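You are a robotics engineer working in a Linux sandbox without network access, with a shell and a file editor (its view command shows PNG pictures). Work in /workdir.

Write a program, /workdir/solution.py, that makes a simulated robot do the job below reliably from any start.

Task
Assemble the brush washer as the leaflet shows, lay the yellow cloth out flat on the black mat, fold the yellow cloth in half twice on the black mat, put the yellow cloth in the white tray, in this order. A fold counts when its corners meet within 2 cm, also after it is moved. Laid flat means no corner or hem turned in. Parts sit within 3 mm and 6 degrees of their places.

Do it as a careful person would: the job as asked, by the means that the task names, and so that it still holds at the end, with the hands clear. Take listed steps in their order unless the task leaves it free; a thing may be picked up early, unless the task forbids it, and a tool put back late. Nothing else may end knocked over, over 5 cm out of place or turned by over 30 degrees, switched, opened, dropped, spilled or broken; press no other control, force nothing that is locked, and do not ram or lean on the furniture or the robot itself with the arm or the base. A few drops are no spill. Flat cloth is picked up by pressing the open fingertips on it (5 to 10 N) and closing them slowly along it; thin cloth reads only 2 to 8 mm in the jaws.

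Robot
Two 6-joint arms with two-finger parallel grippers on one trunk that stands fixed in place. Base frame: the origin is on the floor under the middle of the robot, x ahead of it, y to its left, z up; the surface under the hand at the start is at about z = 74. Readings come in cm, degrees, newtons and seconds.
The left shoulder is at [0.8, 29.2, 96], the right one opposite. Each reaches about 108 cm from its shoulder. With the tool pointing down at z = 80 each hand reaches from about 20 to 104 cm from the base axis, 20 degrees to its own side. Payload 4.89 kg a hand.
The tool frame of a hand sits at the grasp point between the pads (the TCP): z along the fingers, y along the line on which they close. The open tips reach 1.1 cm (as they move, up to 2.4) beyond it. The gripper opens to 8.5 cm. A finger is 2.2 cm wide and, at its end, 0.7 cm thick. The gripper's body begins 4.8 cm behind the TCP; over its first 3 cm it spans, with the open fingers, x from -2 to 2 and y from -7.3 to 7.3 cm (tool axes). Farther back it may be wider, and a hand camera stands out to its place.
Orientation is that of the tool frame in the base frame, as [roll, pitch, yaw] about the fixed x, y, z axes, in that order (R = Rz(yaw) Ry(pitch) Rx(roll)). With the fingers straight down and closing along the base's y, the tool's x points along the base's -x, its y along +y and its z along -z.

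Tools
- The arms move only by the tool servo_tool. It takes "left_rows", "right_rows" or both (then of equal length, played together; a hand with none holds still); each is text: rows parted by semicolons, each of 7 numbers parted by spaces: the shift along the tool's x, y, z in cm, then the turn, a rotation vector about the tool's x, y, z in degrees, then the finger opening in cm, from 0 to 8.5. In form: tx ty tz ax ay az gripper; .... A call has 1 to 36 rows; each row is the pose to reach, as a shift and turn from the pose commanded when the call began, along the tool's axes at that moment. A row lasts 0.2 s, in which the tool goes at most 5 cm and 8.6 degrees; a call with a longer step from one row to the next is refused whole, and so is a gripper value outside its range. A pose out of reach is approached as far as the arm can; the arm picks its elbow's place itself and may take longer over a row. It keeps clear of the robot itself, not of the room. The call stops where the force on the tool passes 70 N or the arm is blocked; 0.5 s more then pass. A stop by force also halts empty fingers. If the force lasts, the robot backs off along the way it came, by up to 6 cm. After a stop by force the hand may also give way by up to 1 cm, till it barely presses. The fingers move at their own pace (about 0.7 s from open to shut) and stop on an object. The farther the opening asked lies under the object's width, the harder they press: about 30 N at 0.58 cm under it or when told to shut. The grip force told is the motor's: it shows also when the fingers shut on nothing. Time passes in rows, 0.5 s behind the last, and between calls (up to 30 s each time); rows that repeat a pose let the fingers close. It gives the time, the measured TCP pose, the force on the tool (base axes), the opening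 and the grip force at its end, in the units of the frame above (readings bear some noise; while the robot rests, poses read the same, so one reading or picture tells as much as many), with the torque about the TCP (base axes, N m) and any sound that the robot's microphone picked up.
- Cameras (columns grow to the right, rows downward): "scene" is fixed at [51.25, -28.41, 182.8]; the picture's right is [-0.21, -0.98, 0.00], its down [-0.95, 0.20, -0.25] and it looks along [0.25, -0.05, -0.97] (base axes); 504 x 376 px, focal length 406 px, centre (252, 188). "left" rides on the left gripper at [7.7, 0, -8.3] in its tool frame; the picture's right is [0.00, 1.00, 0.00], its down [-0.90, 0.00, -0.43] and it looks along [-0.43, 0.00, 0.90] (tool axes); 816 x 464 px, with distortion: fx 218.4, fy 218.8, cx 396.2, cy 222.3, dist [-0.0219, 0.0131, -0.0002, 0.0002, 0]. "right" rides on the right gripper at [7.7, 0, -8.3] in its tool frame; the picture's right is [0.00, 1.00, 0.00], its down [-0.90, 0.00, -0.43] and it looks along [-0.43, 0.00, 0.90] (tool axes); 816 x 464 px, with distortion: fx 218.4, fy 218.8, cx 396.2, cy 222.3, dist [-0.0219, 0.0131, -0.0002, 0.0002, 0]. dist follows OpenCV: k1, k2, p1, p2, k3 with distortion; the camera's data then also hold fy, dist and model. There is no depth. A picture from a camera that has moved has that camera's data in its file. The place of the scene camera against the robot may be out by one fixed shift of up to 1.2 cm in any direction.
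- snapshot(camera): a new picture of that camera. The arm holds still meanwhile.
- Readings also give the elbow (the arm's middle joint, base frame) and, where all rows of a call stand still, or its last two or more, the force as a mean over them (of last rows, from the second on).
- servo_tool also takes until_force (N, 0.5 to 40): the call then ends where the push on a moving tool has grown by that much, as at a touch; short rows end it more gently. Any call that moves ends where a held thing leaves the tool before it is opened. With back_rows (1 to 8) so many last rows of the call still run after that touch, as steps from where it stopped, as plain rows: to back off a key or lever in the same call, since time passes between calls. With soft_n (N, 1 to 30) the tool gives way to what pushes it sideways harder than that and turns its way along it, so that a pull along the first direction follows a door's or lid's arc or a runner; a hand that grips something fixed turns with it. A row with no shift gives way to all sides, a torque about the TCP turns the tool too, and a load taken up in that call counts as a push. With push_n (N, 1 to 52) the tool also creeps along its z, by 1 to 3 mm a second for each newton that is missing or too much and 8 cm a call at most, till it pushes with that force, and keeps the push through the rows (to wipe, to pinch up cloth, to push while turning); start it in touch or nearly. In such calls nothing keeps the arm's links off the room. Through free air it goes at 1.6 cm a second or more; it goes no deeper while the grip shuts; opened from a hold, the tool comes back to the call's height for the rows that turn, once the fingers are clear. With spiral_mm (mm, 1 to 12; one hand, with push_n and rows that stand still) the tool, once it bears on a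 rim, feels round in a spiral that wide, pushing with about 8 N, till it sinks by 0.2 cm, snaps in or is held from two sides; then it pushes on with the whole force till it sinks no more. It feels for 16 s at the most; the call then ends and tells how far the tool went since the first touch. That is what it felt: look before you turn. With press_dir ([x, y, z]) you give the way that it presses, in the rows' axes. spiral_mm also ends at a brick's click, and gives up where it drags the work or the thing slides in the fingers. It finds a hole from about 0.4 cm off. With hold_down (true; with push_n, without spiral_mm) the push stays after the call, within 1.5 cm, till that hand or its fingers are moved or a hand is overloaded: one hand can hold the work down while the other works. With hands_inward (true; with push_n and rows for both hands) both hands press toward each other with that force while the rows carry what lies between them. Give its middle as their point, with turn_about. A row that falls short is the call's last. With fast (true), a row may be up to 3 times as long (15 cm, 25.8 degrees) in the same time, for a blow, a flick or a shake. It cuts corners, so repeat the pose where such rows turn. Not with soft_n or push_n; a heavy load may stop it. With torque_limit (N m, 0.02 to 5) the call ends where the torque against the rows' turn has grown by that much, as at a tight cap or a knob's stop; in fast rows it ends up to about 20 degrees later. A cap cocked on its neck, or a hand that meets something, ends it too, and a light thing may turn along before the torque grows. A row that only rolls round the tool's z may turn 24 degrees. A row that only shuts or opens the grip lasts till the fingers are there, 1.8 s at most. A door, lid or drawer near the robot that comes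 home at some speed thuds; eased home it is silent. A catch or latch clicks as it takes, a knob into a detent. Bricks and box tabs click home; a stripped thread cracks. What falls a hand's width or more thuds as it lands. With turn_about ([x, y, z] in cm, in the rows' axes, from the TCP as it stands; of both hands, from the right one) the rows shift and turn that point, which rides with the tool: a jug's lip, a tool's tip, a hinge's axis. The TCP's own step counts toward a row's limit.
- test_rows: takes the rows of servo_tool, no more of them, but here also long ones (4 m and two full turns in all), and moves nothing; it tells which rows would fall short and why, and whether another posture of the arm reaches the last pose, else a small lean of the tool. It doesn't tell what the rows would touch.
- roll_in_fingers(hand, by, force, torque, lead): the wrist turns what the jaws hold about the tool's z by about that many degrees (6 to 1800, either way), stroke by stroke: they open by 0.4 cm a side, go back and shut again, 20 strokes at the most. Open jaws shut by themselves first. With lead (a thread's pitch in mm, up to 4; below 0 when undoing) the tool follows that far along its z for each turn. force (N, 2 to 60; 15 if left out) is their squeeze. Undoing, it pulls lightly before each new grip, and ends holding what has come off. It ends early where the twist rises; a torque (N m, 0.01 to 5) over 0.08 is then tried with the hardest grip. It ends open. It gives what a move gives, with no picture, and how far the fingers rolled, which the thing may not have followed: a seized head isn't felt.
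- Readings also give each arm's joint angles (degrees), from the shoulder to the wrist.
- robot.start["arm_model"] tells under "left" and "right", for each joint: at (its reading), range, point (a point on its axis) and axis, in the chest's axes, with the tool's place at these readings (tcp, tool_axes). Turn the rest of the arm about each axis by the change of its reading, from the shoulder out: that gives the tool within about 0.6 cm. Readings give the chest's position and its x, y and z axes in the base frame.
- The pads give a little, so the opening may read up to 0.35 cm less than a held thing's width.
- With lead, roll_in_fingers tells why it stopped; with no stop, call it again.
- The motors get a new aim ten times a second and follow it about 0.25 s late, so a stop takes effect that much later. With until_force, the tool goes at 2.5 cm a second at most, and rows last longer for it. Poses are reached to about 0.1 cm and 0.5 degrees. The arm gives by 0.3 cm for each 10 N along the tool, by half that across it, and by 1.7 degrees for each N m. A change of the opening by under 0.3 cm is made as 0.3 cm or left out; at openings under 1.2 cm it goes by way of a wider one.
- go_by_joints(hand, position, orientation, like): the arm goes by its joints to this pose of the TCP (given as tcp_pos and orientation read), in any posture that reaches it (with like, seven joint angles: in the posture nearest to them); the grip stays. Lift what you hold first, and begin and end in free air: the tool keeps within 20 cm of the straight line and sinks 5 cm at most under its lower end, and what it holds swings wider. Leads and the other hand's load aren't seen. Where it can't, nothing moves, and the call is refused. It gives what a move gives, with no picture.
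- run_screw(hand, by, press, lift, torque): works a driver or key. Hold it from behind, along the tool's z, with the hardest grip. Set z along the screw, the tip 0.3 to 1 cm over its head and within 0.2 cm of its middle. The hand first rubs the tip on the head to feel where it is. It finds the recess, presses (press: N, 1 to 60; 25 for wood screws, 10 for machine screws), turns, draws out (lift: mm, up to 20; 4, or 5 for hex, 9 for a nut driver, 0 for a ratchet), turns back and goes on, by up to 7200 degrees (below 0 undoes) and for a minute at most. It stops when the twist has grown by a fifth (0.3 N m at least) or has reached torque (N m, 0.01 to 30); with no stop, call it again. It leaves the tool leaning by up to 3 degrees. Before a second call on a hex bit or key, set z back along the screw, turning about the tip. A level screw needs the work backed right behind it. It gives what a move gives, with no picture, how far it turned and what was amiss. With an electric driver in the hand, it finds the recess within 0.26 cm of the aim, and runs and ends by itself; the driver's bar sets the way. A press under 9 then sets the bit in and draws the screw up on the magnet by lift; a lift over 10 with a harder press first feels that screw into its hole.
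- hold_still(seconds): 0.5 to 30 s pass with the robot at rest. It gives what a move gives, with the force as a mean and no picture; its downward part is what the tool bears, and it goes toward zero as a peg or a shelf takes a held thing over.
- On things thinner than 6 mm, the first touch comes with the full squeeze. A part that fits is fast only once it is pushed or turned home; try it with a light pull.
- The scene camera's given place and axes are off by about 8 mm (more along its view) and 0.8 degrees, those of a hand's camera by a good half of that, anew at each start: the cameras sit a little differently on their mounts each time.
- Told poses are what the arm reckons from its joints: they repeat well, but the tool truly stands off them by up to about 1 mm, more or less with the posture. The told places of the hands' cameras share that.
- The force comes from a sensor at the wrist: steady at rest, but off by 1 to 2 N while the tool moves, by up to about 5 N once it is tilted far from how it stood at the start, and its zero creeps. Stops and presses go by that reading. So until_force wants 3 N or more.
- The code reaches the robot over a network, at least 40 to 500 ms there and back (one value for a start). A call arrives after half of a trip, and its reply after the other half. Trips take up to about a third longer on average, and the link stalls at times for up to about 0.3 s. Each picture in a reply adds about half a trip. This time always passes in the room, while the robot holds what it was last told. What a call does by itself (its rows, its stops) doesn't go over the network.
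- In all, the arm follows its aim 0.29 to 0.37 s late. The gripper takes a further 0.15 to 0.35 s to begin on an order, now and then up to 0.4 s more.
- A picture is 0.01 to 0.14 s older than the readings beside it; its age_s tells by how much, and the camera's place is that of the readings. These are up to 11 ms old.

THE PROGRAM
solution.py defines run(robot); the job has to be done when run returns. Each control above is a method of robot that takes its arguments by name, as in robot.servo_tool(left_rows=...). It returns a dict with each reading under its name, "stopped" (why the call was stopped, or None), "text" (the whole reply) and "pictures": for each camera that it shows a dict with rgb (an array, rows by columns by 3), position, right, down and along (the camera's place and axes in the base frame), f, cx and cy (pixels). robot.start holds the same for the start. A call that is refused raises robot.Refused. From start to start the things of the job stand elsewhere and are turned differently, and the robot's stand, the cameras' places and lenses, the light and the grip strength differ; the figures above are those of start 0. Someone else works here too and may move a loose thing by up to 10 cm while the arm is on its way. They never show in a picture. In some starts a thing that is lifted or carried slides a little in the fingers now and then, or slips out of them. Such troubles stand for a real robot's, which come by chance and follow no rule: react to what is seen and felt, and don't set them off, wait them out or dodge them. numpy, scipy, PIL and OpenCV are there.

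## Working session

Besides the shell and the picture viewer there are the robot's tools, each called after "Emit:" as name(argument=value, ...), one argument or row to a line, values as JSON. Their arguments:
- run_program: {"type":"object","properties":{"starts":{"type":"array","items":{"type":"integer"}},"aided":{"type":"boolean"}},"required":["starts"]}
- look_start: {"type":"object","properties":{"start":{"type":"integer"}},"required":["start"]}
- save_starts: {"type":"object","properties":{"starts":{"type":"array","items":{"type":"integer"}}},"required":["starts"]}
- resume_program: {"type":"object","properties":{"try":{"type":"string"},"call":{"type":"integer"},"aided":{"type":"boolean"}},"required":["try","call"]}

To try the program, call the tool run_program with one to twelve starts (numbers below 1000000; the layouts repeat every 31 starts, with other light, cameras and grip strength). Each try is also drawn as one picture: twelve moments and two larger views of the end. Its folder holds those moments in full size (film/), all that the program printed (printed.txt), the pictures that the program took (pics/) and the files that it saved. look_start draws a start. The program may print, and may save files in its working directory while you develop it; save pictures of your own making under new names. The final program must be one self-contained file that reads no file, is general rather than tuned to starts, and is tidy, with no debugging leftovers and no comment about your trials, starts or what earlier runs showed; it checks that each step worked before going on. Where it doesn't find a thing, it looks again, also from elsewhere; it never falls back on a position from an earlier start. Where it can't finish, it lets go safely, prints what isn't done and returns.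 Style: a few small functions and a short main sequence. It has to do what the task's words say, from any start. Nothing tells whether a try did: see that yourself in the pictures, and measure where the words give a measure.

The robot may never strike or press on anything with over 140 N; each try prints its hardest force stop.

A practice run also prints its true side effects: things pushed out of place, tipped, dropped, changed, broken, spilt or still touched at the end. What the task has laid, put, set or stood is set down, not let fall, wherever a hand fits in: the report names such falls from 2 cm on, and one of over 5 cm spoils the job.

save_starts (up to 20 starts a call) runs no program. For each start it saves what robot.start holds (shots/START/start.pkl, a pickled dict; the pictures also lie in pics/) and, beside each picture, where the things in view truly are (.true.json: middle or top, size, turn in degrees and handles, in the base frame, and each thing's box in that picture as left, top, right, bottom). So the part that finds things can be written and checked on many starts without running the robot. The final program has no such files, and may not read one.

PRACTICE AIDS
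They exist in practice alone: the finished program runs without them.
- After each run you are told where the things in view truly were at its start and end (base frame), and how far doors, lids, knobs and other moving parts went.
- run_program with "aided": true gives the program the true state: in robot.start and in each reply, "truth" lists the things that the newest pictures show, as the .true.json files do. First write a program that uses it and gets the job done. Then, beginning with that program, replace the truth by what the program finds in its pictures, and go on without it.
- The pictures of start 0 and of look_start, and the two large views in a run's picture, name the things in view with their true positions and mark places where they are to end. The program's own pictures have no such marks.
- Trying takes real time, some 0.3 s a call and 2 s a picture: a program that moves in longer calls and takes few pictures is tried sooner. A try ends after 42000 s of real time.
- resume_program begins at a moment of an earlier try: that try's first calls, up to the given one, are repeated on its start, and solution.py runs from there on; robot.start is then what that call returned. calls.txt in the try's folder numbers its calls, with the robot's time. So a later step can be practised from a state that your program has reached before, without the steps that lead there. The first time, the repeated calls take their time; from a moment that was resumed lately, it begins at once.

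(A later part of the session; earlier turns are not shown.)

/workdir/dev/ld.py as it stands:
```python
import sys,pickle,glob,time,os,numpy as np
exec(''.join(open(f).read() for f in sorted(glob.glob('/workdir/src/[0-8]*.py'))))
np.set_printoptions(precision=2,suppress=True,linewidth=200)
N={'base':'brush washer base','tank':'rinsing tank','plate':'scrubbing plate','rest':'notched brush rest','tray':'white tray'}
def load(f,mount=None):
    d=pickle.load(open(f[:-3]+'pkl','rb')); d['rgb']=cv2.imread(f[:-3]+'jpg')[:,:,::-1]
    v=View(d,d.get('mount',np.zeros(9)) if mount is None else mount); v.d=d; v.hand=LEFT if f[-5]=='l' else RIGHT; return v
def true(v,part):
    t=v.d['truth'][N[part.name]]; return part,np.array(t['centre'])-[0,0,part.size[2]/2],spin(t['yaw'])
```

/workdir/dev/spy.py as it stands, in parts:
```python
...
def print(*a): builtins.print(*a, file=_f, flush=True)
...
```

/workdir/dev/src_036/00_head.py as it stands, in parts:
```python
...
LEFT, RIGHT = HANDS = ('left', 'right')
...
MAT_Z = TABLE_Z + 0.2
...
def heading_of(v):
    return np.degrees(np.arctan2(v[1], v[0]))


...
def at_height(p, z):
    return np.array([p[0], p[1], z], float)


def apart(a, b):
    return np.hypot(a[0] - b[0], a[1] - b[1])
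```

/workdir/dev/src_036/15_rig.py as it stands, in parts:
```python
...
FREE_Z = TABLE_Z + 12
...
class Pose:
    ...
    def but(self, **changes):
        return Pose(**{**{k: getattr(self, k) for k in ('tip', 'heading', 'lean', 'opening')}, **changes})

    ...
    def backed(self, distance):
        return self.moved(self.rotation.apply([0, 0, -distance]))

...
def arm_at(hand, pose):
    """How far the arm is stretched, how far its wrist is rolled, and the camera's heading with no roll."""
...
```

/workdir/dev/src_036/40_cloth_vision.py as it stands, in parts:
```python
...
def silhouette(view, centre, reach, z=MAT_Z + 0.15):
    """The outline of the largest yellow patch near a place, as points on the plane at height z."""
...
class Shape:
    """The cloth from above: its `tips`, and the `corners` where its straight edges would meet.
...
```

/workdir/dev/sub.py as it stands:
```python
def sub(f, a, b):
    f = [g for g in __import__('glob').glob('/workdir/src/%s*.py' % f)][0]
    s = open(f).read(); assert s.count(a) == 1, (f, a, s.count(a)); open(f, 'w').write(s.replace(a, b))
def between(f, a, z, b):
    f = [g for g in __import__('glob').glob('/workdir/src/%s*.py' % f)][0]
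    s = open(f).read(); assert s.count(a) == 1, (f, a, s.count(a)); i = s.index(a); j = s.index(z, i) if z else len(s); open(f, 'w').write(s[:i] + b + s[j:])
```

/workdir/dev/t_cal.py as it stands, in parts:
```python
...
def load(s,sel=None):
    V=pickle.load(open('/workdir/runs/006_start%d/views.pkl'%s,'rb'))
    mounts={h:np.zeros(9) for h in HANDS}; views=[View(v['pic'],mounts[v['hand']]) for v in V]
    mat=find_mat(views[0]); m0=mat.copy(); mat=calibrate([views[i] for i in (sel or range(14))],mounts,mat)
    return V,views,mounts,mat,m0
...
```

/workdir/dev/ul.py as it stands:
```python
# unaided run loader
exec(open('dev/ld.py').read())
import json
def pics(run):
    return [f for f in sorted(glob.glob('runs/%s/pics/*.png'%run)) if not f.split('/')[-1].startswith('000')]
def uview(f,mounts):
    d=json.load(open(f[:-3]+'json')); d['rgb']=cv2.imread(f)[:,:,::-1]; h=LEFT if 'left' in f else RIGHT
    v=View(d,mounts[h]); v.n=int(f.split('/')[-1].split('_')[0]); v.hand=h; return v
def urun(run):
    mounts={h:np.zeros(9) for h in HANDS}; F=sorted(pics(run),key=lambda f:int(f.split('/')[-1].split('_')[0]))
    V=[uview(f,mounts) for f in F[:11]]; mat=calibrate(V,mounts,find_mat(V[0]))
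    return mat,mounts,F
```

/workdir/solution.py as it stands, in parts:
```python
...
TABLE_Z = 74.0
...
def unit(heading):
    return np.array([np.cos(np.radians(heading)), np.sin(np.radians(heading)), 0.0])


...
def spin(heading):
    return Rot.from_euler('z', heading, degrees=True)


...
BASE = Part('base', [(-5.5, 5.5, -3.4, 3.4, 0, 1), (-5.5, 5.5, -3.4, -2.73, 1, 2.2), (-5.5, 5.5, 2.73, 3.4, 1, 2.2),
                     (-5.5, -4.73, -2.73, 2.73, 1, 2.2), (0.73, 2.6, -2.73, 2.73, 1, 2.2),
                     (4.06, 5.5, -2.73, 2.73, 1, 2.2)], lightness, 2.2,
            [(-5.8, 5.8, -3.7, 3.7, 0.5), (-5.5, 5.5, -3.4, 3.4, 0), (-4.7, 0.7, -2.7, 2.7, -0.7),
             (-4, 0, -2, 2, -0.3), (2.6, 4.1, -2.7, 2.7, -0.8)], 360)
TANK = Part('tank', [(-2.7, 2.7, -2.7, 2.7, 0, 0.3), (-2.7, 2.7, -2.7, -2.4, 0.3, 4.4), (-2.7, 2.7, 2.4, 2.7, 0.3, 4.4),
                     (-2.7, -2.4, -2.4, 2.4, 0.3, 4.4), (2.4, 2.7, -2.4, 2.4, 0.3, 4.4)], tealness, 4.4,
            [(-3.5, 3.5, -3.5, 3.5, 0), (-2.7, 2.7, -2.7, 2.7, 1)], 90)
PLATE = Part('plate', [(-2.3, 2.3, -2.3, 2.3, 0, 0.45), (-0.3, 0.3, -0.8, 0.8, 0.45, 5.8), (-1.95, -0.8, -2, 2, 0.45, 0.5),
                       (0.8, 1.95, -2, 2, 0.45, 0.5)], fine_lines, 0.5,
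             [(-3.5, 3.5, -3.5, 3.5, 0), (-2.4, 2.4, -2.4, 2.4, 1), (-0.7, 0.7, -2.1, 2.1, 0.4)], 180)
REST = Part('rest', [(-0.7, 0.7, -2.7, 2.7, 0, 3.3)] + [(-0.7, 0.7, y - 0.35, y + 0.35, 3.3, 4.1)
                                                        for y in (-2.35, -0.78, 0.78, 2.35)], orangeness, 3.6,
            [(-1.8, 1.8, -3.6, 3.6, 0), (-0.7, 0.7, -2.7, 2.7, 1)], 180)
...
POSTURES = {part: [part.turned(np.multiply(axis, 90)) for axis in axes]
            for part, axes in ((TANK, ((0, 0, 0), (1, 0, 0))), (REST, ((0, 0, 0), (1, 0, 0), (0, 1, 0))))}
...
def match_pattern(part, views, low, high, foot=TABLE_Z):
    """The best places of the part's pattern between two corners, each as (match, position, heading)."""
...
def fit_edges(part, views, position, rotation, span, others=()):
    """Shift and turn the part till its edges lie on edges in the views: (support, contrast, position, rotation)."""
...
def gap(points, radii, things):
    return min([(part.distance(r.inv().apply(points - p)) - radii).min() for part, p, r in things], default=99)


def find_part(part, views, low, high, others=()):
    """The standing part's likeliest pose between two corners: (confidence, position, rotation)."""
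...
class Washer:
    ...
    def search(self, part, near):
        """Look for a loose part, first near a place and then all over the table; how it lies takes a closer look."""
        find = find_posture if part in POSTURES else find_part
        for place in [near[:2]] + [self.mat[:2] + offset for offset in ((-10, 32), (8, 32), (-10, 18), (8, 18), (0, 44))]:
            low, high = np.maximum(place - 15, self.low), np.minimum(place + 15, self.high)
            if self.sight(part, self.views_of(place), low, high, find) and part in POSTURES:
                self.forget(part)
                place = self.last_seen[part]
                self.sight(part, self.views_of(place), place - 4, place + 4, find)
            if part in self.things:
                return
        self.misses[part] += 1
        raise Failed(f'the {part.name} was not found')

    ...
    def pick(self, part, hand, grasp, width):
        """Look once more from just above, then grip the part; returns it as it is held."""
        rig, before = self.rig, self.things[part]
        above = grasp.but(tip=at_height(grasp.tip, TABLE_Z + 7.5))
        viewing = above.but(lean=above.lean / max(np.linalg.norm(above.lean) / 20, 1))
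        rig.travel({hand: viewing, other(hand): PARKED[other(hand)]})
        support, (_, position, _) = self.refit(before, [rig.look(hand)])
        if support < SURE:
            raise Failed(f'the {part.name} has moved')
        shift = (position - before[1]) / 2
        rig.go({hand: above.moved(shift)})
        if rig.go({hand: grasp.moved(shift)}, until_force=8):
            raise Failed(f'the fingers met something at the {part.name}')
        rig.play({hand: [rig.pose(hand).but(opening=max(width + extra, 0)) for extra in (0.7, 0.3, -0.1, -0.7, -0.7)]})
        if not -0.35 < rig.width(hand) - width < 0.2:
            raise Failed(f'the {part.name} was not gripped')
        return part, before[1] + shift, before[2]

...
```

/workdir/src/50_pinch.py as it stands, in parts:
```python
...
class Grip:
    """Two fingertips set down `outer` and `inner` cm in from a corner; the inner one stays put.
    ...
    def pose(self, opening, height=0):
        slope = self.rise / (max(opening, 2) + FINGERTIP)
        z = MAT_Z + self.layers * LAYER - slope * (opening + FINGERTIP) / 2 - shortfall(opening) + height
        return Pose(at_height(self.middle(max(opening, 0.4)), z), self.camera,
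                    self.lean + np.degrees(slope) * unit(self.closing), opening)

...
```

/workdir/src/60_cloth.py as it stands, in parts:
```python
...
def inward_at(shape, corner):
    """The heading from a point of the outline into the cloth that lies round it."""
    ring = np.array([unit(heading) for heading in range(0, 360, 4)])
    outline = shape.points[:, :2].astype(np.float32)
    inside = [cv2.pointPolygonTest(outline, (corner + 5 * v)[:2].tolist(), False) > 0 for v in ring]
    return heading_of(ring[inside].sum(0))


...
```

```bash
cd /workdir && cat src/20_parts_vision.py
```

```text
# ---------------------------------------------------------------- finding the washer's parts

def lightness(rgb):
    return np.log(rgb.mean(-1) + 10)


def fine_lines(rgb):
    light = lightness(rgb)
    fine = abs(light - cv2.GaussianBlur(light, (0, 0), 0.7))
    return cv2.GaussianBlur(fine / (fine + 0.005), (0, 0), 1.5)


def tealness(rgb):
    """How teal the picture is; what a teal rim encloses counts as teal too."""
    teal = np.clip((rgb[..., 1] - rgb[..., 0]) / (rgb[..., 1] + 20), 0, 0.3)
    return cv2.morphologyEx(teal, cv2.MORPH_CLOSE, np.ones((25, 25)))


def orangeness(rgb):
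    return np.clip((rgb[..., 0] - 1.5 * rgb[..., 1] - 15) / (rgb[..., 0] + 20), 0, 0.12)


class Part:
    """A rigid part made of boxes (x0, x1, y0, y1, z0, z1) about the middle of its foot.

    `pattern` holds the patches (x0, x1, y0, y1, value) that `shade` shows on the plane at height `face`.
    """

    def __init__(self, name, boxes, shade, face, pattern, symmetry):
        self.name, self.shade, self.face, self.pattern, self.symmetry = name, shade, face, pattern, symmetry
        self.boxes = np.array(boxes, float).reshape(-1, 3, 2)
        self.size = np.ptp(self.boxes, axis=(0, 2))
        points, along = [], []
        for box, k, sides in itertools.product(self.boxes, range(3), itertools.product((0, 1), repeat=2)):
            a, b = np.eye(3)[[(k + 1) % 3, (k + 2) % 3]]
            start = a * box[(k + 1) % 3, sides[0]] + b * box[(k + 2) % 3, sides[1]]
            p = start + np.arange(box[k, 0] + 0.2, box[k, 1] - 0.1, 0.3)[:, None] * np.eye(3)[k]
            filled = sum(self.distance(p + 0.01 * (i * a + j * b)) <= 0 for i in (-1, 1) for j in (-1, 1))
            points += list(p[filled % 2 == 1])
            along += [np.eye(3)[k]] * int((filled % 2).sum())
        self.edges, self.along = np.array(points), np.array(along)

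    def distance(self, points):
        out = np.maximum(self.boxes[..., 0] - points[:, None], points[:, None] - self.boxes[..., 1])
        return np.linalg.norm(np.maximum(out, 0), axis=2).min(1)

    def hides(self, points, eye):
        """Which points the part hides from the eye; both in the part's own frame."""
        t = (self.boxes[None] - points[:, None, :, None]) / (eye - points + 1e-9)[:, None, :, None]
        enter, leave = np.maximum(t.min(3).max(2), 0.004), t.max(3).min(2)
        return (leave > enter + 0.001).any(1)

    def turned(self, rotvec):
        """The part of one colour laid on another side: as a part of its own, and its pose in that part's frame."""
        turn = Rot.from_rotvec(rotvec, degrees=True)
        boxes = np.sort(turn.as_matrix().round() @ self.boxes, 2)
        low, high = boxes.min((0, 2)), boxes.max((0, 2))
        foot, (x, y, z) = -at_height((low + high) / 2, low[2]), (high - low) / (2, 2, 1)
        pattern = [(-x - 1, x + 1, -y - 1, y + 1, 0), (-x, x, -y, y, 1)]
        return Part(self.name, boxes + foot[:, None], self.shade, z, pattern, 180), foot, turn


BASE = Part('base', [(-5.5, 5.5, -3.4, 3.4, 0, 1), (-5.5, 5.5, -3.4, -2.73, 1, 2.2), (-5.5, 5.5, 2.73, 3.4, 1, 2.2),
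                     (-5.5, -4.73, -2.73, 2.73, 1, 2.2), (0.73, 2.6, -2.73, 2.73, 1, 2.2),
                     (4.06, 5.5, -2.73, 2.73, 1, 2.2)], lightness, 2.2,
            [(-5.8, 5.8, -3.7, 3.7, 0.5), (-5.5, 5.5, -3.4, 3.4, 0), (-4.7, 0.7, -2.7, 2.7, -0.7),
             (-4, 0, -2, 2, -0.3), (2.6, 4.1, -2.7, 2.7, -0.8)], 360)
TANK = Part('tank', [(-2.7, 2.7, -2.7, 2.7, 0, 0.3), (-2.7, 2.7, -2.7, -2.4, 0.3, 4.4), (-2.7, 2.7, 2.4, 2.7, 0.3, 4.4),
                     (-2.7, -2.4, -2.4, 2.4, 0.3, 4.4), (2.4, 2.7, -2.4, 2.4, 0.3, 4.4)], tealness, 4.4,
            [(-3.5, 3.5, -3.5, 3.5, 0), (-2.7, 2.7, -2.7, 2.7, 1)], 90)
PLATE = Part('plate', [(-2.3, 2.3, -2.3, 2.3, 0, 0.45), (-0.3, 0.3, -0.8, 0.8, 0.45, 5.8), (-1.95, -0.8, -2, 2, 0.45, 0.5),
                       (0.8, 1.95, -2, 2, 0.45, 0.5)], fine_lines, 0.5,
             [(-3.5, 3.5, -3.5, 3.5, 0), (-2.4, 2.4, -2.4, 2.4, 1), (-0.7, 0.7, -2.1, 2.1, 0.4)], 180)
REST = Part('rest', [(-0.7, 0.7, -2.7, 2.7, 0, 3.3)] + [(-0.7, 0.7, y - 0.35, y + 0.35, 3.3, 4.1)
                                                        for y in (-2.35, -0.78, 0.78, 2.35)], orangeness, 3.6,
            [(-1.8, 1.8, -3.6, 3.6, 0), (-0.7, 0.7, -2.7, 2.7, 1)], 180)
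PARTS = (BASE, TANK, PLATE, REST)
POSTURES = {part: [part.turned(np.multiply(axis, 90)) for axis in axes]
            for part, axes in ((TANK, ((0, 0, 0), (1, 0, 0))), (REST, ((0, 0, 0), (1, 0, 0), (0, 1, 0))))}
TRAY = Part('tray', [(-11, 11, y - 0.2, y + 0.2, 0, 2) for y in (-10.8, 10.8)]
            + [(x - 0.2, x + 0.2, -10.6, 10.6, 0, 2) for x in (-10.8, 10.8)], fine_lines, 2.0,
            [(-r, r, -r, r, value) for r, value in ((12.2, 0), (11.3, 1), (10.2, 0.4), (9.3, 0), (8, np.nan))], 90)


def match_pattern(part, views, low, high, foot=TABLE_Z):
    """The best places of the part's pattern between two corners, each as (match, position, heading)."""
    plan = Plan(np.array(low[:2]) - 5, np.array(high[:2]) + 5, foot + part.face, 0.15)
    maps = [(part.shade(rgb), seen) for rgb, seen in map(plan.draw, views)]
    count = sum(seen.astype(np.float32) for _, seen in maps)
    if part.shade is lightness:
        blur = lambda m: cv2.GaussianBlur(m.astype(np.float32), (0, 0), 25)
        maps = [(m - blur(m * seen) / (blur(seen) + 1e-3), seen) for m, seen in maps]
    image = (sum(m * seen for m, seen in maps) / np.maximum(count, 1)).astype(np.float32)
    allowed = (count > 0) & (plan.points[..., :2] >= low[:2]).all(2) & (plan.points[..., :2] <= high[:2]).all(2)
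    n = int(np.hypot(*part.pattern[0][1:4:2]) / plan.cell)
    x, y = np.mgrid[-n:n + 1, -n:n + 1] * plan.cell
    turns, matches = range(0, part.symmetry, 5), []
    for turn in turns:
        (c, s, _), pattern = unit(turn), np.full(x.shape, np.nan, np.float32)
        u, v = c * x + s * y, c * y - s * x
        for x0, x1, y0, y1, value in part.pattern:
            pattern[(u > x0) & (u < x1) & (v > y0) & (v < y1)] = value
        window = np.isfinite(pattern) / np.isfinite(pattern).sum()
        pattern = np.nan_to_num((pattern - np.nanmean(pattern)) / np.nanstd(pattern))
        spread = cv2.filter2D(image ** 2, -1, window) - cv2.filter2D(image, -1, window) ** 2
        matches.append(cv2.filter2D(image, -1, pattern * window) / np.sqrt(np.maximum(spread, 0) + 0.02 ** 2))
    best, which = np.max(matches, 0) * allowed, np.argmax(matches, 0)
    tops = np.argwhere((best == cv2.dilate(best, np.ones((11, 11)))) & (best > 0.3))
    return sorted(((best[i, j], at_height(plan.points[i, j], foot), turns[which[i, j]]) for i, j in tops),
                  key=lambda top: -top[0])[:12]


def edge_steps(part, view, position, rotation, others):
    """The part's edge points that show, their pixels and normals, and how the colour steps across each."""
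    points = rotation.apply(part.edges) + position
    shown = view.clear(view.pixels(points), 4)
    for thing, p, r in [(part, position, rotation), *others]:
        shown &= ~thing.hides(r.inv().apply(points - p), r.inv().apply(view.eye - p))
    if shown.sum() < 8:
        return None
    uv, normals = view.normals(points[shown], rotation.apply(part.along[shown]))
    rgb = cv2.GaussianBlur(np.log(view.profiles(uv, normals, 20)[1] + 15), (1, 3), 0)
    step = np.linalg.norm(rgb[:, 3:] - rgb[:, :-3], axis=2)
    return points[shown], uv, normals, np.sqrt(step / (step + 0.5)).astype(np.float32)


def fit_edges(part, views, position, rotation, span, others=()):
    """Shift and turn the part till its edges lie on edges in the views: (support, contrast, position, rotation)."""
    grid = np.array(list(itertools.product(np.linspace(-1, 1, 13), repeat=3)))
    for width in (span, span / 4):
        total, support = np.zeros(len(grid)), []
        for view in views:
            if steps := edge_steps(part, view, position, rotation, others):
                points, uv, normals, strength = steps
                moves = [unit(0), unit(90), np.cross(UP, points - position) / 3]
                slope = np.array([((view.pixels(points + width * m) - uv) * normals).sum(1) for m in moves])
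                columns = (2 * grid @ slope + (strength.shape[1] - 1) / 2).astype(np.float32)
                rows = np.broadcast_to(np.arange(len(uv), dtype=np.float32), columns.shape).copy()
                total += cv2.remap(strength, columns, rows, cv2.INTER_CUBIC, borderMode=cv2.BORDER_REPLICATE).sum(1)
                middle = strength.shape[1] // 2
                support += list(strength[:, middle - 1:middle + 1].mean(1) > np.median(strength, axis=1) * 1.3)
        if not support:
            return 0, 0, position, rotation
        change = grid[total.argmax()] * width
        position, rotation = position + at_height(change, 0), spin(np.degrees(change[2] / 3)) * rotation
    return np.mean(support), total.max() / len(support), position, rotation


def gap(points, radii, things):
    return min([(part.distance(r.inv().apply(points - p)) - radii).min() for part, p, r in things], default=99)


def find_part(part, views, low, high, others=()):
    """The standing part's likeliest pose between two corners: (confidence, position, rotation)."""
    found = [(0, None, None)]
    for match, position, turn in match_pattern(part, views, low, high):
        if gap(position[None], 0, others) > part.size[:2].min() / 2 and found[-1][0] < 0.8:
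            support, _, position, rotation = fit_edges(part, views, position, spin(turn), 0.6, others)
            found.append(((support + match) / 2, position, rotation))
    return max(found, key=lambda f: f[0])


def find_posture(part, views, low, high, others):
    """As find_part, but the part may have toppled, even onto the base: the pose whose edges stand out most."""
    found = [(0, 0, None, None)]
    for (shape, foot, turn), on_base in itertools.product(POSTURES[part], (False, True)):
        places = [place for place in match_pattern(shape, views, low, high, TABLE_Z + on_base * BASE.face)
                  if on_base == (gap(at_height(place[1], TABLE_Z + 0.1)[None], 0, others) == 0)]
        for (match, position, heading), flip in itertools.product(places[:2], (0, 180)):
            rotation = spin(heading + flip)
            for span in (0.8, 0.3):
                support, contrast, position, rotation = fit_edges(shape, views, position, rotation, span, others)
            found.append((contrast, (support + match) / 2, position + rotation.apply(foot), rotation * turn))
    return max(found, key=lambda f: f[0])[1:]
```

```bash
cd /workdir && cat > /tmp/a.py <<'E'
import cv2,numpy as np
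fs=['095_left','098_left','100_left','112_left','115_left','117_left','119_left','122_right']
ims=[cv2.imread('runs/039_start148/pics/%s.png'%f)[40:400,150:650] for f in fs]
for im,f in zip(ims,fs): cv2.putText(im,f,(5,15),0,0.5,(0,255,0),1)
ims.append(ims[0]*0)
cv2.imwrite('viz/a.png',np.vstack([np.hstack(ims[i:i+3]) for i in range(0,9,3)]))
E
python3 /tmp/a.py; cat > /tmp/b.py <<'E'
exec(open('dev/ul.py').read())
mat,mounts,F=urun('039_start136'); m=at_height(mat,MAT_Z)
print(mat,mounts)
for f in F[-62:-50]:
    d=json.load(open(f[:-3]+'json')); print(f,np.round(d['position'],1),np.round(d['along'],2))
f=F[-2]; v=uview(f,mounts); s=Shape(silhouette(v,m+(-3,2,0),28)); print(s.share,s.tips.round(1),s.missing)
left,right=s.tips[[0,3]]; axis=heading_of(right-left)
print(left,right,apart(left,right), inward_at(s,left), inward_at(s,right))
for h,p,w in ((LEFT,left,axis+180),(RIGHT,right,axis+360)):
    g=Grip(h,p,inward_at(s,p),w); P=g.pose(g.opening).backed(6); print(h,P.tip,P.heading,P.lean,arm_at(h,P),arm_at(h,P.but(tip=at_height(P.tip,FREE_Z))))
E
python3 /tmp/b.py; sed -n 150,186p runs/039_start136/calls.txt | tr '\n' '|'
```

```text
[ 78.83 -32.76   0.06] {'left': array([ 0.15,  0.02, -0.83, -0.06,  0.12, -0.  , -0.13,  0.01,  0.  ]), 'right': array([-0.02,  0.32,  0.17, -0.28,  0.06, -0.14,  0.13, -0.01,  0.  ])}
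runs/039_start136/pics/139_left.png [ 71.2 -12.   90.8] [-0.37 -0.22 -0.9 ]
runs/039_start136/pics/149_right.png [ 72.6 -34.8  90.8] [-0.39  0.19 -0.9 ]
runs/039_start136/pics/164_right.png [ 76.4 -30.7 111. ] [ 0.3  -0.   -0.95]
runs/039_start136/pics/166_left.png [ 57.7 -19.8  90.8] [ 0.32  0.29 -0.9 ]
runs/039_start136/pics/167_right.png [ 97.  -19.6  90.9] [-0.35  0.27 -0.9 ]
runs/039_start136/pics/186_right.png [ 76.5 -30.8 111. ] [ 0.3   0.   -0.95]
runs/039_start136/pics/189_right.png [ 76.5 -30.8 111.1] [ 0.3  -0.   -0.95]
runs/039_start136/pics/193_right.png [ 76.5 -30.8 111. ] [ 0.3   0.   -0.95]
runs/039_start136/pics/196_right.png [ 76.4 -30.8 111. ] [ 0.3  -0.   -0.95]
runs/039_start136/pics/200_right.png [ 76.3 -30.8 111. ] [ 0.3   0.   -0.95]
runs/039_start136/pics/203_right.png [ 76.5 -30.9 111. ] [ 0.3   0.   -0.95]
runs/039_start136/pics/207_right.png [ 76.5 -30.8 111.1] [ 0.3   0.   -0.95]
0.8540135507463347 [[ 62.8 -24.6  74.4]
 [ 74.5 -51.5  74.4]
 [ 91.5 -44.2  74.4]
 [ 90.3 -14.9  74.4]] [1.01 0.52 0.02 1.98]
[ 62.79 -24.56  74.35] [ 90.26 -14.92  74.35] 29.113243608125075 -24.000000000000004 -122.0
left [ 63.6  -24.93  80.17] 246.0 [ 1.82 -0.81  0.  ] (np.float64(77.14625283609422), np.float64(106.71761588725198), np.float64(139.2728800037478)) (np.float64(78.14575624774041), np.float64(106.71761588725198), np.float64(139.2728800037478))
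right [ 89.79 -15.68  80.17] 328.0 [-1.05 -1.69  0.  ] (np.float64(78.27830623980627), np.float64(138.86055075852346), np.float64(189.12236158453223)) (np.float64(79.3047642008774), np.float64(138.86055075852346), np.float64(189.12236158453223))
150 366.5 s servo_tool|151 370.7 s servo_tool|152 371.0 s snapshot|153 376.3 s servo_tool|154 382.1 s servo_tool|155 382.4 s snapshot|156 387.7 s servo_tool|157 393.5 s servo_tool|158 393.8 s snapshot|159 399.1 s servo_tool|160 404.9 s servo_tool|161 405.2 s snapshot|162 410.5 s servo_tool|163 416.3 s servo_tool|164 416.6 s snapshot|165 421.9 s servo_tool|166 427.7 s servo_tool|167 428.0 s snapshot|168 433.3 s servo_tool|169 439.1 s servo_tool|170 439.4 s snapshot|171 444.7 s servo_tool|172 450.5 s servo_tool|173 450.8 s snapshot|174 456.2 s servo_tool|175 462.0 s servo_tool|176 462.3 s snapshot|177 467.6 s servo_tool|178 473.4 s servo_tool|179 473.6 s snapshot|180 479.0 s servo_tool|181 484.8 s servo_tool|182 485.1 s snapshot|183 490.4 s servo_tool|184 496.2 s servo_tool|185 496.5 s snapshot|186 501.8 s servo_tool|
```

View /workdir/viz/a.png

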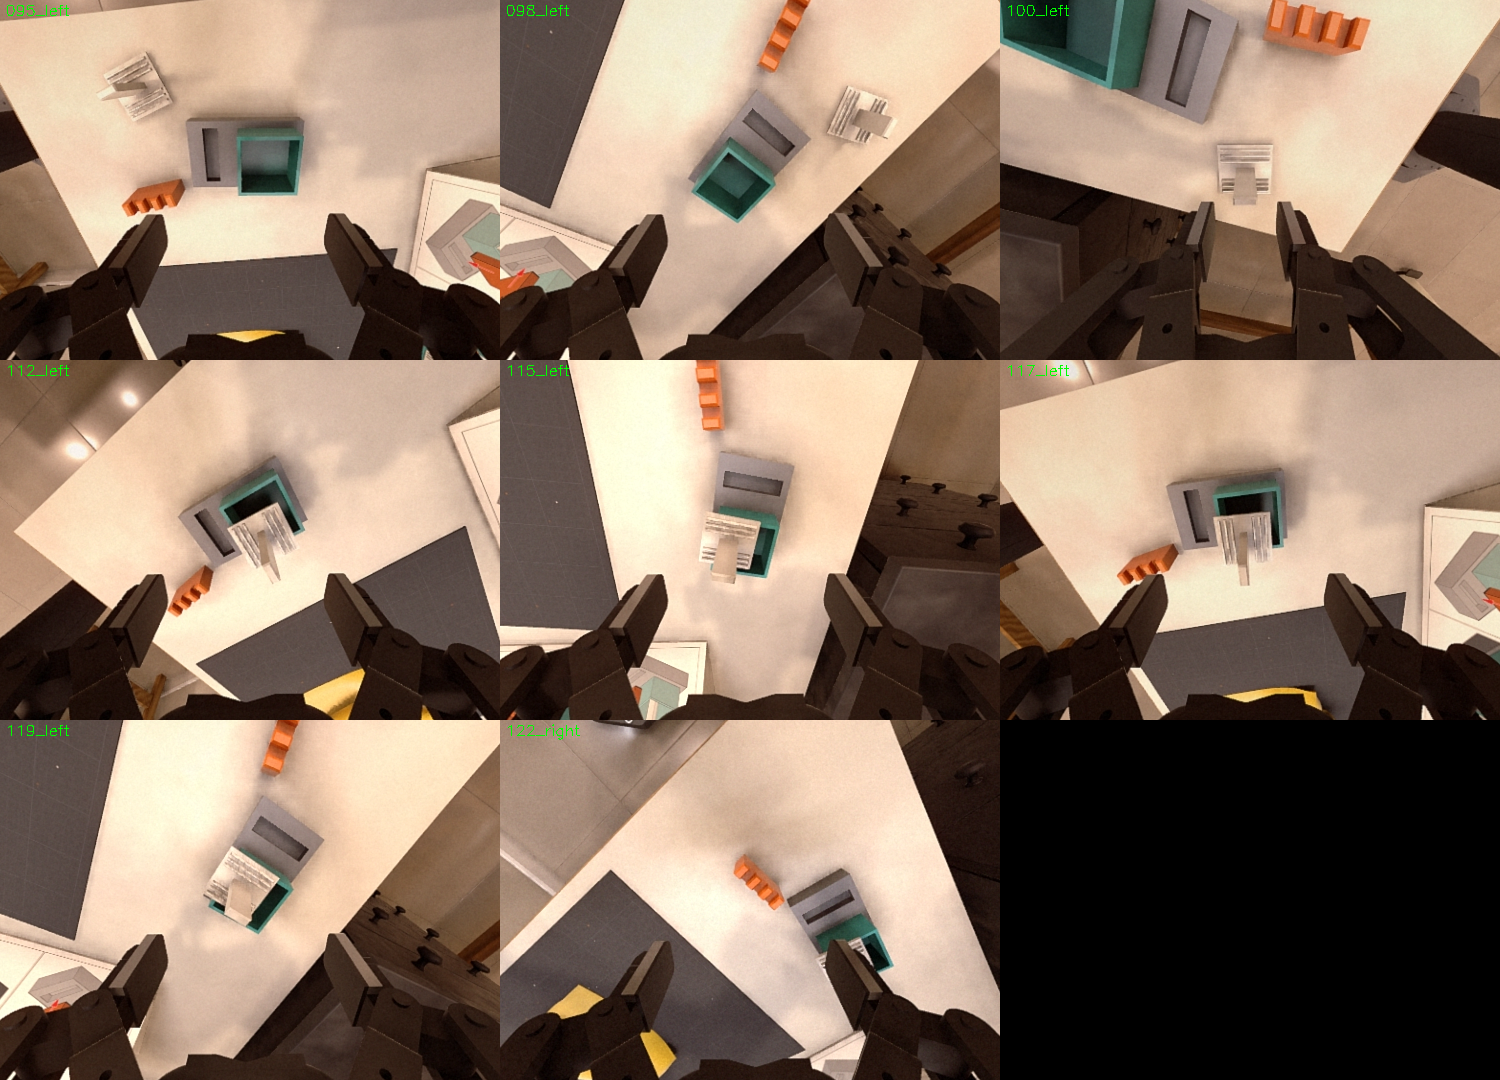

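```bash
cd /workdir && cp -r src dev/src_039 && cat > /tmp/e.py <<'E'
exec(open('dev/sub.py').read())
sub('20','''def find_part(part, views, low, high, others=()):
    """The standing part's likeliest pose between two corners: (confidence, position, rotation)."""
    found = [(0, None, None)]
    for match, position, turn in match_pattern(part, views, low, high):
        if gap(position[None], 0, others) > part.size[:2].min() / 2 and found[-1][0] < 0.8:
            support, _, position, rotation = fit_edges(part, views, position, spin(turn), 0.6, others)
            found.append(((support + match) / 2, position, rotation))
    return max(found, key=lambda f: f[0])
''','''def find_part(part, views, low, high, others=(), foot=TABLE_Z):
    """The standing part's likeliest pose between two corners: (confidence, position, rotation)."""
    found = [(0, None, None)]
    for match, position, turn in match_pattern(part, views, low, high, foot):
        if (foot > TABLE_Z or gap(position[None], 0, others) > part.size[:2].min() / 2) and found[-1][0] < 0.8:
            support, _, position, rotation = fit_edges(part, views, position, spin(turn), 0.6, others)
            found.append(((support + match) / 2, position, rotation))
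    return max(found, key=lambda f: f[0])


def find_perched(part, views, low, high, others):
    """As find_part, but the part may also stand on top of the base or on the tank's rim."""
    found = [find_part(part, views, low, high, others)]
    for under, place, _ in others:
        if under in (BASE, TANK):
            reach = under.size[0] / 2
            found.append(find_part(part, views, place - reach, place + reach, others, place[2] + under.face))
    return max(found, key=lambda f: f[0])
''')
sub('30','find = find_posture if part in POSTURES else find_part','find = {BASE: find_part, PLATE: find_perched}.get(part, find_posture)')
sub('30','above = grasp.but(tip=at_height(grasp.tip, TABLE_Z + 7.5))','above = grasp.but(tip=at_height(grasp.tip, max(TABLE_Z + 7.5, grasp.tip[2] + 3.5)))')
E
python3 /tmp/e.py && cat src/*.py > solution.py && cat dev/ld.py && cat > /tmp/b.py <<'E'
exec(open('dev/ul.py').read())
import time
mat,mounts,F=urun('039_start148')
V={int(f.split('/')[-1].split('_')[0]):f for f in F}
ks=[k for k in sorted(V) if k>=95]
base=(BASE,np.array([79.3,4.1,74.]),spin(175)); tank=(TANK,np.array([81.3,4.0,75.]),spin(175)); rest=(REST,np.array([69.2,.4,74.]),spin(98))
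pairs=[(ks[0],ks[1])]+[(ks[i],ks[i+1]) for i in range(3,45,2)]
for a,b in pairs:
    views=[uview(V[a],mounts),uview(V[b],mounts)]; p=np.array([81.,3]); t=time.time()
    o=[base,tank,rest]
    r=[find_part(PLATE,views,p-15,p+15,o),find_part(PLATE,views,base[1]-5.5,base[1]+5.5,o,76.2),find_part(PLATE,views,tank[1]-2.7,tank[1]+2.7,o,79.4)]
    print(a,b,views[0].hand,[(round(c,2),None if q is None else q.round(2).tolist(),None if q is None else round(heading_of(R.apply(unit(0))))) for c,q,R in r],round(time.time()-t,1))
E
python3 /tmp/b.py
```

```text
import sys,pickle,glob,time,os,numpy as np
exec(''.join(open(f).read() for f in sorted(glob.glob('/workdir/src/[0-8]*.py'))))
np.set_printoptions(precision=2,suppress=True,linewidth=200)
N={'base':'brush washer base','tank':'rinsing tank','plate':'scrubbing plate','rest':'notched brush rest','tray':'white tray'}
def load(f,mount=None):
    d=pickle.load(open(f[:-3]+'pkl','rb')); d['rgb']=cv2.imread(f[:-3]+'jpg')[:,:,::-1]
    v=View(d,d.get('mount',np.zeros(9)) if mount is None else mount); v.d=d; v.hand=LEFT if f[-5]=='l' else RIGHT; return v
def true(v,part):
    t=v.d['truth'][N[part.name]]; return part,np.array(t['centre'])-[0,0,part.size[2]/2],spin(t['yaw'])
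95 98 left [(np.float64(0.77), [69.9, 11.05, 74.0], 108), (np.float64(0.47), [77.48, 3.05, 76.2], 175), (np.float64(0.47), [80.9, 3.97, 79.4], 175)] 1.1
112 115 left [(np.float64(0.36), [84.8, 18.65, 74.0], 5), (np.float64(0.45), [77.55, 3.55, 76.2], 175), (np.float64(0.52), [80.48, 2.57, 79.4], 173)] 1.1
117 119 left [(np.float64(0.32), [83.87, 16.15, 74.0], 83), (np.float64(0.43), [77.5, 3.05, 76.2], 175), (np.float64(0.52), [80.5, 2.57, 79.4], 172)] 1.0
122 124 right [(np.float64(0.37), [95.25, -12.4, 74.0], 6), (np.float64(0.52), [74.45, 5.23, 76.2], -6), (np.float64(0.44), [80.33, 1.97, 79.4], -4)] 0.9
126 129 right [(np.float64(0.35), [81.72, 18.05, 74.0], 150), (np.float64(0.46), [77.58, 2.15, 76.2], 172), (np.float64(0.51), [80.4, 2.62, 79.4], 173)] 1.0
131 133 right [(np.float64(0.37), [67.8, 18.7, 74.0], 25), (np.float64(0.52), [74.4, 4.63, 76.2], 176), (0, None, None)] 0.9
136 138 right [(np.float64(0.32), [88.07, 6.32, 74.0], 46), (np.float64(0.41), [82.83, 0.35, 76.2], 138), (0, None, None)] 0.8
140 143 left [(np.float64(0.29), [76.47, -12.5, 74.0], 30), (np.float64(0.41), [77.5, 3.63, 76.2], 175), (np.float64(0.56), [80.65, 4.4, 79.4], 173)] 1.0
145 147 left [(np.float64(0.38), [82.6, 18.3, 74.0], 27), (np.float64(0.46), [82.85, 5.13, 76.2], -5), (np.float64(0.5), [80.5, 2.57, 79.4], 173)] 1.8
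150 152 left [(np.float64(0.32), [89.95, 14.1, 74.0], 67), (np.float64(0.44), [77.75, 5.6, 76.2], 175), (np.float64(0.5), [80.5, 2.6, 79.4], 174)] 1.3
154 157 right [(np.float64(0.39), [96.0, 17.87, 74.0], 36), (np.float64(0.5), [74.5, 5.48, 76.2], 175), (np.float64(0.46), [81.38, 3.75, 79.4], 177)] 1.7
159 161 right [(np.float64(0.32), [86.0, 18.7, 74.0], 135), (np.float64(0.43), [82.25, 1.35, 76.2], -4), (np.float64(0.46), [80.43, 2.6, 79.4], 173)] 1.7
164 166 right [(np.float64(0.67), [84.55, 9.4, 74.0], 59), (np.float64(0.52), [82.5, 7.5, 76.2], 54), (np.float64(0.36), [78.95, 4.75, 79.4], 66)] 1.0
168 170 right [(np.float64(0.35), [96.15, 16.0, 74.0], 91), (np.float64(0.44), [83.35, 1.78, 76.2], 147), (np.float64(0.28), [83.45, 1.55, 79.4], 77)] 1.2
173 175 left [(np.float64(0.46), [86.45, -2.65, 74.0], 52), (np.float64(0.42), [80.9, 2.55, 76.2], 73), (np.float64(0.49), [80.95, 4.4, 79.4], 173)] 1.9
177 179 left [(np.float64(0.43), [89.35, 16.35, 74.0], 90), (np.float64(0.42), [77.7, 5.65, 76.2], 175), (np.float64(0.54), [80.48, 2.57, 79.4], 173)] 1.7
182 184 left [(np.float64(0.33), [84.92, 18.7, 74.0], 7), (np.float64(0.42), [77.48, 3.58, 76.2], 175), (np.float64(0.46), [80.75, 4.17, 79.4], 170)] 1.2
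186 188 right [(np.float64(0.37), [81.07, -11.75, 74.0], 110), (np.float64(0.54), [74.45, 5.5, 76.2], 175), (np.float64(0.39), [80.68, 2.75, 79.4], 165)] 1.0
191 193 right [(np.float64(0.37), [84.27, 18.07, 74.0], 142), (np.float64(0.44), [77.55, 3.68, 76.2], 176), (np.float64(0.45), [80.43, 2.62, 79.4], 174)] 1.5
195 197 right [(np.float64(0.36), [67.87, 10.7, 74.0], 55), (np.float64(0.49), [74.18, 1.98, 76.2], 173), (np.float64(0.45), [80.33, 4.47, 79.4], 91)] 1.5
200 202 right [(np.float64(0.47), [83.02, 9.9, 74.0], 85), (np.float64(0.47), [82.38, 4.58, 76.2], 85), (np.float64(0.44), [80.5, 3.92, 79.4], 173)] 1.0
204 206 left [(np.float64(0.33), [92.8, 17.65, 74.0], 143), (np.float64(0.48), [82.23, 3.4, 76.2], 3), (np.float64(0.42), [81.05, 4.27, 79.4], 166)] 0.9
```

```bash
cd /workdir && cat > /tmp/b.py <<'E'
exec(open('dev/ul.py').read())
import time
mat,mounts,F=urun('039_start148')
V={int(f.split('/')[-1].split('_')[0]):f for f in F}
ks=[k for k in sorted(V) if k>=95]
base=(BASE,np.array([79.3,4.1,74.]),spin(175)); tank=(TANK,np.array([81.3,4.0,75.]),spin(175)); rest=(REST,np.array([69.2,.4,74.]),spin(98))
pairs=[(ks[0],ks[1])]+[(ks[i],ks[i+1]) for i in range(3,45,2)]
o=[base,tank,rest]
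for a,b in pairs:
    views=[uview(V[a],mounts),uview(V[b],mounts)]; p=np.array([81.,3]); t=time.time()
    s,c,q,R=fit_edges(PLATE,views,np.array([80.5,2.6,79.4]),spin(173),0.3,o)
    out=[]
    for under,place,_ in (base,tank):
        reach=under.size[0]/2; fits=[]
        for m,pos,turn in match_pattern(PLATE,views,place-reach,place+reach,place[2]+under.face):
            for dt in (0,90):
                f=fit_edges(PLATE,views,pos,spin(turn+dt),0.6,o); fits.append((f[1],f[0],m,f[2],heading_of(f[3].apply(unit(0)))))
        f=max(fits,key=lambda f:f[0],default=None)
        if f: out.append('c%.2f s%.2f m%.2f %s %d n%d'%(f[0],f[1],f[2],f[3].round(1),f[4],len(fits)))
    print(a,b,views[0].hand[0],'true s%.2f c%.2f'%(s,c),out,round(time.time()-t,1))
E
python3 /tmp/b.py
```

```text
95 98 l true s0.36 c0.36 ['c0.40 s0.50 m0.42 [77.7  5.7 76.2] 175 n16', 'c0.45 s0.50 m0.44 [80.9  4.  79.4] 174 n4'] 1.1
112 115 l true s0.64 c0.55 ['c0.42 s0.45 m0.46 [77.6  3.6 76.2] 174 n14', 'c0.54 s0.62 m0.42 [80.5  2.6 79.4] 173 n8'] 1.1
117 119 l true s0.68 c0.55 ['c0.44 s0.40 m0.46 [77.5  3.1 76.2] 174 n18', 'c0.55 s0.66 m0.38 [80.5  2.6 79.4] 172 n6'] 1.4
122 124 r true s0.53 c0.63 ['c0.50 s0.43 m0.35 [80.3  5.1 76.2] 174 n20', 'c0.56 s0.39 m0.49 [80.3  2.  79.4] -4 n4'] 1.4
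126 129 r true s0.54 c0.57 ['c0.49 s0.32 m0.47 [82.8  4.5 76.2] 174 n14', 'c0.57 s0.56 m0.46 [80.4  2.6 79.4] 173 n10'] 1.1
131 133 r true s0.00 c0.00 ['c0.46 s0.42 m0.45 [77.2  3.3 76.2] 176 n12'] 0.6
136 138 r true s0.00 c0.00 ['c0.30 s0.29 m0.52 [82.8  0.4 76.2] 137 n2'] 0.3
140 143 l true s0.63 c0.55 ['c0.46 s0.40 m0.42 [81.   2.3 76.2] 168 n18', 'c0.56 s0.69 m0.37 [80.5  2.7 79.4] 172 n4'] 1.0
145 147 l true s0.60 c0.52 ['c0.43 s0.33 m0.50 [81.8  5.2 76.2] 115 n16', 'c0.52 s0.59 m0.42 [80.5  2.6 79.4] 173 n10'] 1.5
150 152 l true s0.65 c0.55 ['c0.43 s0.36 m0.43 [81.7  4.9 76.2] 50 n12', 'c0.55 s0.59 m0.41 [80.5  2.6 79.4] 173 n6'] 1.0
154 157 r true s0.56 c0.59 ['c0.48 s0.45 m0.32 [77.6  4.5 76.2] 175 n18', 'c0.52 s0.35 m0.43 [79.9  2.  79.4] 172 n4'] 1.1
159 161 r true s0.51 c0.57 ['c0.50 s0.28 m0.55 [82.5  4.1 76.2] 86 n16', 'c0.57 s0.49 m0.43 [80.4  2.6 79.4] 173 n10'] 1.3
164 166 r true s0.57 c0.63 ['c0.49 s0.51 m0.41 [80.2  3.2 76.2] 170 n20', 'c0.41 s0.36 m0.42 [79.3  4.5 79.4] 154 n2'] 0.7
168 170 r true s0.53 c0.60 ['c0.39 s0.34 m0.54 [83.4  1.8 76.2] 146 n2', 'c0.38 s0.35 m0.31 [83.4  1.5 79.4] 166 n2'] 0.3
173 175 l true s0.63 c0.56 ['c0.48 s0.32 m0.41 [81.7  4.2 76.2] 170 n18', 'c0.50 s0.42 m0.57 [81.   4.4 79.4] 172 n6'] 0.9
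177 179 l true s0.66 c0.54 ['c0.43 s0.35 m0.46 [81.3  5.4 76.2] 85 n16', 'c0.54 s0.65 m0.43 [80.5  2.6 79.4] 173 n8'] 1.1
182 184 l true s0.65 c0.56 ['c0.46 s0.33 m0.50 [82.3  4.5 76.2] 21 n14', 'c0.49 s0.47 m0.47 [81.3  4.  79.4] -95 n4'] 0.9
186 188 r true s0.64 c0.59 ['c0.45 s0.49 m0.34 [82.7  6.1 76.2] 143 n18', 'c0.50 s0.31 m0.39 [79.9  2.  79.4] 171 n4'] 0.8
191 193 r true s0.45 c0.56 ['c0.52 s0.31 m0.48 [82.1  2.8 76.2] -4 n16', 'c0.56 s0.44 m0.45 [80.4  2.6 79.4] 173 n12'] 1.1
195 197 r true s0.53 c0.60 ['c0.50 s0.56 m0.36 [80.3  4.6 76.2] 172 n24', 'c0.49 s0.33 m0.48 [80.8  2.1 79.4] 154 n4'] 0.8
200 202 r true s0.62 c0.55 ['c0.52 s0.42 m0.35 [82.2  3.2 76.2] 75 n18', 'c0.49 s0.44 m0.43 [80.5  3.9 79.4] 173 n4'] 0.7
204 206 l true s0.62 c0.60 ['c0.53 s0.43 m0.52 [82.2  3.5 76.2] 94 n14', 'c0.53 s0.36 m0.49 [81.1  4.3 79.4] 165 n2'] 0.7
```

```bash
cd /workdir && cp dev/src_039/20_parts_vision.py src/ && cat > /tmp/e.py <<'E'
exec(open('dev/sub.py').read())
sub('20','''def find_posture(''','''def find_perched(part, views, low, high, others):
    """As find_part, but the part may also stand on the base or on the tank's rim, where only its edges tell."""
    found = [find_part(part, views, low, high, others)]
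    for under, place, _ in (thing for thing in others if thing[0] in (BASE, TANK)):
        places = match_pattern(part, views, place - under.size / 2, place + under.size / 2, place[2] + under.face)
        for (_, position, heading), turn in itertools.product(places, (0, 90)):
            rotation = spin(heading + turn)
            for span in (0.8, 0.3):
                support, contrast, position, rotation = fit_edges(part, views, position, rotation, span, others)
            found.append(((support + contrast) / 2, position, rotation))
    return max(found, key=lambda f: f[0])


def find_posture(''')
sub('20','places = match_pattern(part, views, place - under.size / 2, place + under.size / 2, place[2] + under.face)','''reach = under.size[0] / 2
        places = match_pattern(part, views, place - reach, place + reach, place[2] + under.face)''')
E
python3 /tmp/e.py; cat > /tmp/b.py <<'E'
exec(open('dev/ul.py').read())
import time
mat,mounts,F=urun('039_start148')
V={int(f.split('/')[-1].split('_')[0]):f for f in F}
ks=[k for k in sorted(V) if k>=95]
base=(BASE,np.array([79.3,4.1,74.]),spin(175)); tank=(TANK,np.array([81.3,4.0,75.]),spin(175)); rest=(REST,np.array([69.2,.4,74.]),spin(98))
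pairs=[(ks[0],ks[1])]+[(ks[i],ks[i+1]) for i in range(3,75,2)]
o=[base,tank,rest]
for a,b in pairs:
    views=[uview(V[a],mounts),uview(V[b],mounts)]; p=np.array([81.,3]); t=time.time()
    c,q,R=find_perched(PLATE,views,p-15,p+15,o)
    one=[fit_edges(PLATE,[v],np.array([80.5,2.6,79.4]),spin(173),0.3,o)[:2] for v in views]
    print(a,b,views[0].hand[0],'%.2f'%c,q,round(heading_of(R.apply(unit(0)))),np.round(one,2).tolist(),round(time.time()-t,1))
E
python3 /tmp/b.py; cat dev/build.sh; ls dev/exp*.py dev/tr*.py; cat dev/trA.py dev/expL.py
```

```text
95 98 l 0.77 [69.9  11.05 74.  ] 108 [[0.28, 0.32], [0.47, 0.42]] 2.1
112 115 l 0.59 [80.49  2.58 79.4 ] 173 [[0.61, 0.56], [0.67, 0.54]] 2.8
117 119 l 0.61 [80.51  2.6  79.4 ] 173 [[0.68, 0.57], [0.7, 0.55]] 3.5
122 124 r 0.50 [81.92  1.78 76.2 ] 87 [[0.0, 0.0], [0.53, 0.63]] 2.7
126 129 r 0.57 [80.38  2.62 79.4 ] 174 [[0.62, 0.55], [0.61, 0.66]] 3.3
131 133 r 0.49 [74.16  1.73 76.2 ] 175 [[0, 0], [0, 0]] 1.6
136 138 r 0.32 [88.07  6.32 74.  ] 46 [[0, 0], [0, 0]] 1.0
140 143 l 0.62 [80.48  2.65 79.4 ] 172 [[0.0, 0.0], [0.63, 0.55]] 2.5
145 147 l 0.56 [80.5   2.58 79.4 ] 173 [[0.63, 0.56], [0.63, 0.5]] 3.3
150 152 l 0.60 [80.49  2.6  79.4 ] 173 [[0.61, 0.56], [0.71, 0.55]] 3.7
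154 157 r 0.47 [79.92  2.02 79.4 ] 173 [[0.0, 0.0], [0.56, 0.59]] 3.4
159 161 r 0.54 [80.42  2.62 79.4 ] 173 [[0.58, 0.56], [0.55, 0.65]] 3.0
164 166 r 0.67 [84.55  9.4  74.  ] 59 [[0.57, 0.63], [0.0, 0.0]] 2.0
168 170 r 0.36 [83.04  1.64 79.4 ] 167 [[0.53, 0.6], [0.0, 0.0]] 1.5
173 175 l 0.51 [81.62  4.44 79.4 ] -93 [[0.0, 0.0], [0.63, 0.56]] 3.5
177 179 l 0.62 [80.48  2.6  79.4 ] 173 [[0.68, 0.57], [0.66, 0.53]] 4.1
182 184 l 0.48 [81.28  4.02 79.4 ] -96 [[0.64, 0.59], [0.66, 0.53]] 3.6
186 188 r 0.61 [80.37  2.52 79.4 ] 173 [[0.0, 0.0], [0.64, 0.59]] 2.1
191 193 r 0.51 [80.42  2.61 79.4 ] 174 [[0.59, 0.55], [0.54, 0.66]] 3.2
195 197 r 0.57 [80.56  2.8  79.4 ] 173 [[0.53, 0.6], [0.0, 0.0]] 2.2
200 202 r 0.53 [82.48  4.95 76.2 ] 174 [[0.62, 0.55], [0.0, 0.0]] 2.2
204 206 l 0.51 [81.1   4.23 79.4 ] 166 [[0.82, 0.75], [0.61, 0.59]] 2.5
208 211 l 0.59 [80.49  2.6  79.4 ] 173 [[0.64, 0.56], [0.65, 0.54]] 4.3
213 215 l 0.62 [80.5   2.58 79.4 ] 173 [[0.61, 0.58], [0.74, 0.54]] 3.5
217 219 r 0.57 [80.45  2.57 79.4 ] 174 [[0.0, 0.0], [0.54, 0.63]] 1.5
222 224 r 0.64 [80.37  2.58 79.4 ] 173 [[0.66, 0.56], [0.85, 0.71]] 3.0
226 228 r 0.54 [80.2  4.4 76.2] 175 [[0.57, 0.59], [0.0, 0.0]] 2.8
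230 233 r 0.50 [82.31  3.2  76.2 ] 85 [[0.53, 0.53], [0.0, 0.0]] 2.3
235 237 l 0.55 [81.28  4.13 79.4 ] 175 [[1.0, 0.81], [0.68, 0.58]] 2.1
239 241 l 0.63 [80.45  2.59 79.4 ] 172 [[0.71, 0.57], [0.65, 0.52]] 3.0
244 246 l 0.64 [80.47  2.62 79.4 ] 174 [[0.62, 0.58], [0.65, 0.58]] 3.4
248 250 r 0.51 [81.97  1.78 76.2 ] -94 [[0.76, 0.69], [0.62, 0.65]] 1.7
252 254 r 0.49 [80.61  4.3  79.4 ] -94 [[0.7, 0.57], [0.73, 0.7]] 2.4
257 259 r 0.52 [80.22  4.43 76.2 ] 173 [[0.55, 0.59], [0.0, 0.0]] 2.1
261 263 r 0.53 [82.16  3.74 76.2 ] 73 [[0.48, 0.56], [0.0, 0.0]] 1.8
265 267 l 0.64 [80.49  2.63 79.4 ] 175 [[0.0, 0.0], [0.71, 0.55]] 2.3
270 272 l 0.61 [80.49  2.58 79.4 ] 173 [[0.67, 0.56], [0.64, 0.53]] 2.6
#!/bin/bash
cd /workdir; cat src/*.py dev/spy.py dev/trC.py dev/ids.py.txt "$@" > solution.py
dev/exp1.py
dev/exp2.py
dev/exp3.py
dev/exp4.py
dev/expA.py
dev/expB.py
dev/expC.py
dev/expD.py
dev/expE.py
dev/expF.py
dev/expG.py
dev/expH.py
dev/expI.py
dev/expJ.py
dev/expK.py
dev/expL.py
dev/expM.py
dev/trA.py
dev/trC.py
trace(Washer, '__init__', lambda r, w, *a: [p.name for p in PARTS if p not in w.things])
trace(Washer, 'plan', lambda r, w, part, *a: (part.name, r[0][0], round(r[1].heading), round(np.linalg.norm(r[1].lean)), r[2]))
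trace(Washer, 'pick', lambda r, w, part, hand, *a: (err(r), w.rig.width(hand)))
trace(Washer, 'search', lambda r, w, part, n: err(w.things[part]))
trace(Washer, 'relocate', lambda r, w, *a: err(w.things[BASE]))
TD = []
trace(Washer, 'touch_down', None); _td = Washer.touch_down
def _t(w, *a): TD.append(round(float(_td(w, *a)), 2)); return TD[-1]
Washer.touch_down = _t
trace(Washer, 'insert', lambda r, w, hand, thing, goal: 'rim-%.2f end-%.2f' % (TD[-2]-TD[-1], TD[-2]-w.bearing_height(hand)))
SUP = []; _rf = Washer.refit
def _r(w, *a): r = _rf(w, *a); SUP.append('%s%.2f' % (r[1][0].name[0], r[0])); return r
Washer.refit = _r
def _sup(): s = ' '.join(SUP); SUP.clear(); return s
trace(Washer, 'inspect', lambda r, w: err(w.things[BASE]) + ' ' + _sup())
_run = run
def run(robot):
    global SPY; SPY = Spy(robot)
    try: _run(SPY)
    except Exception: print('CRASH', traceback.format_exc()[-600:])
```

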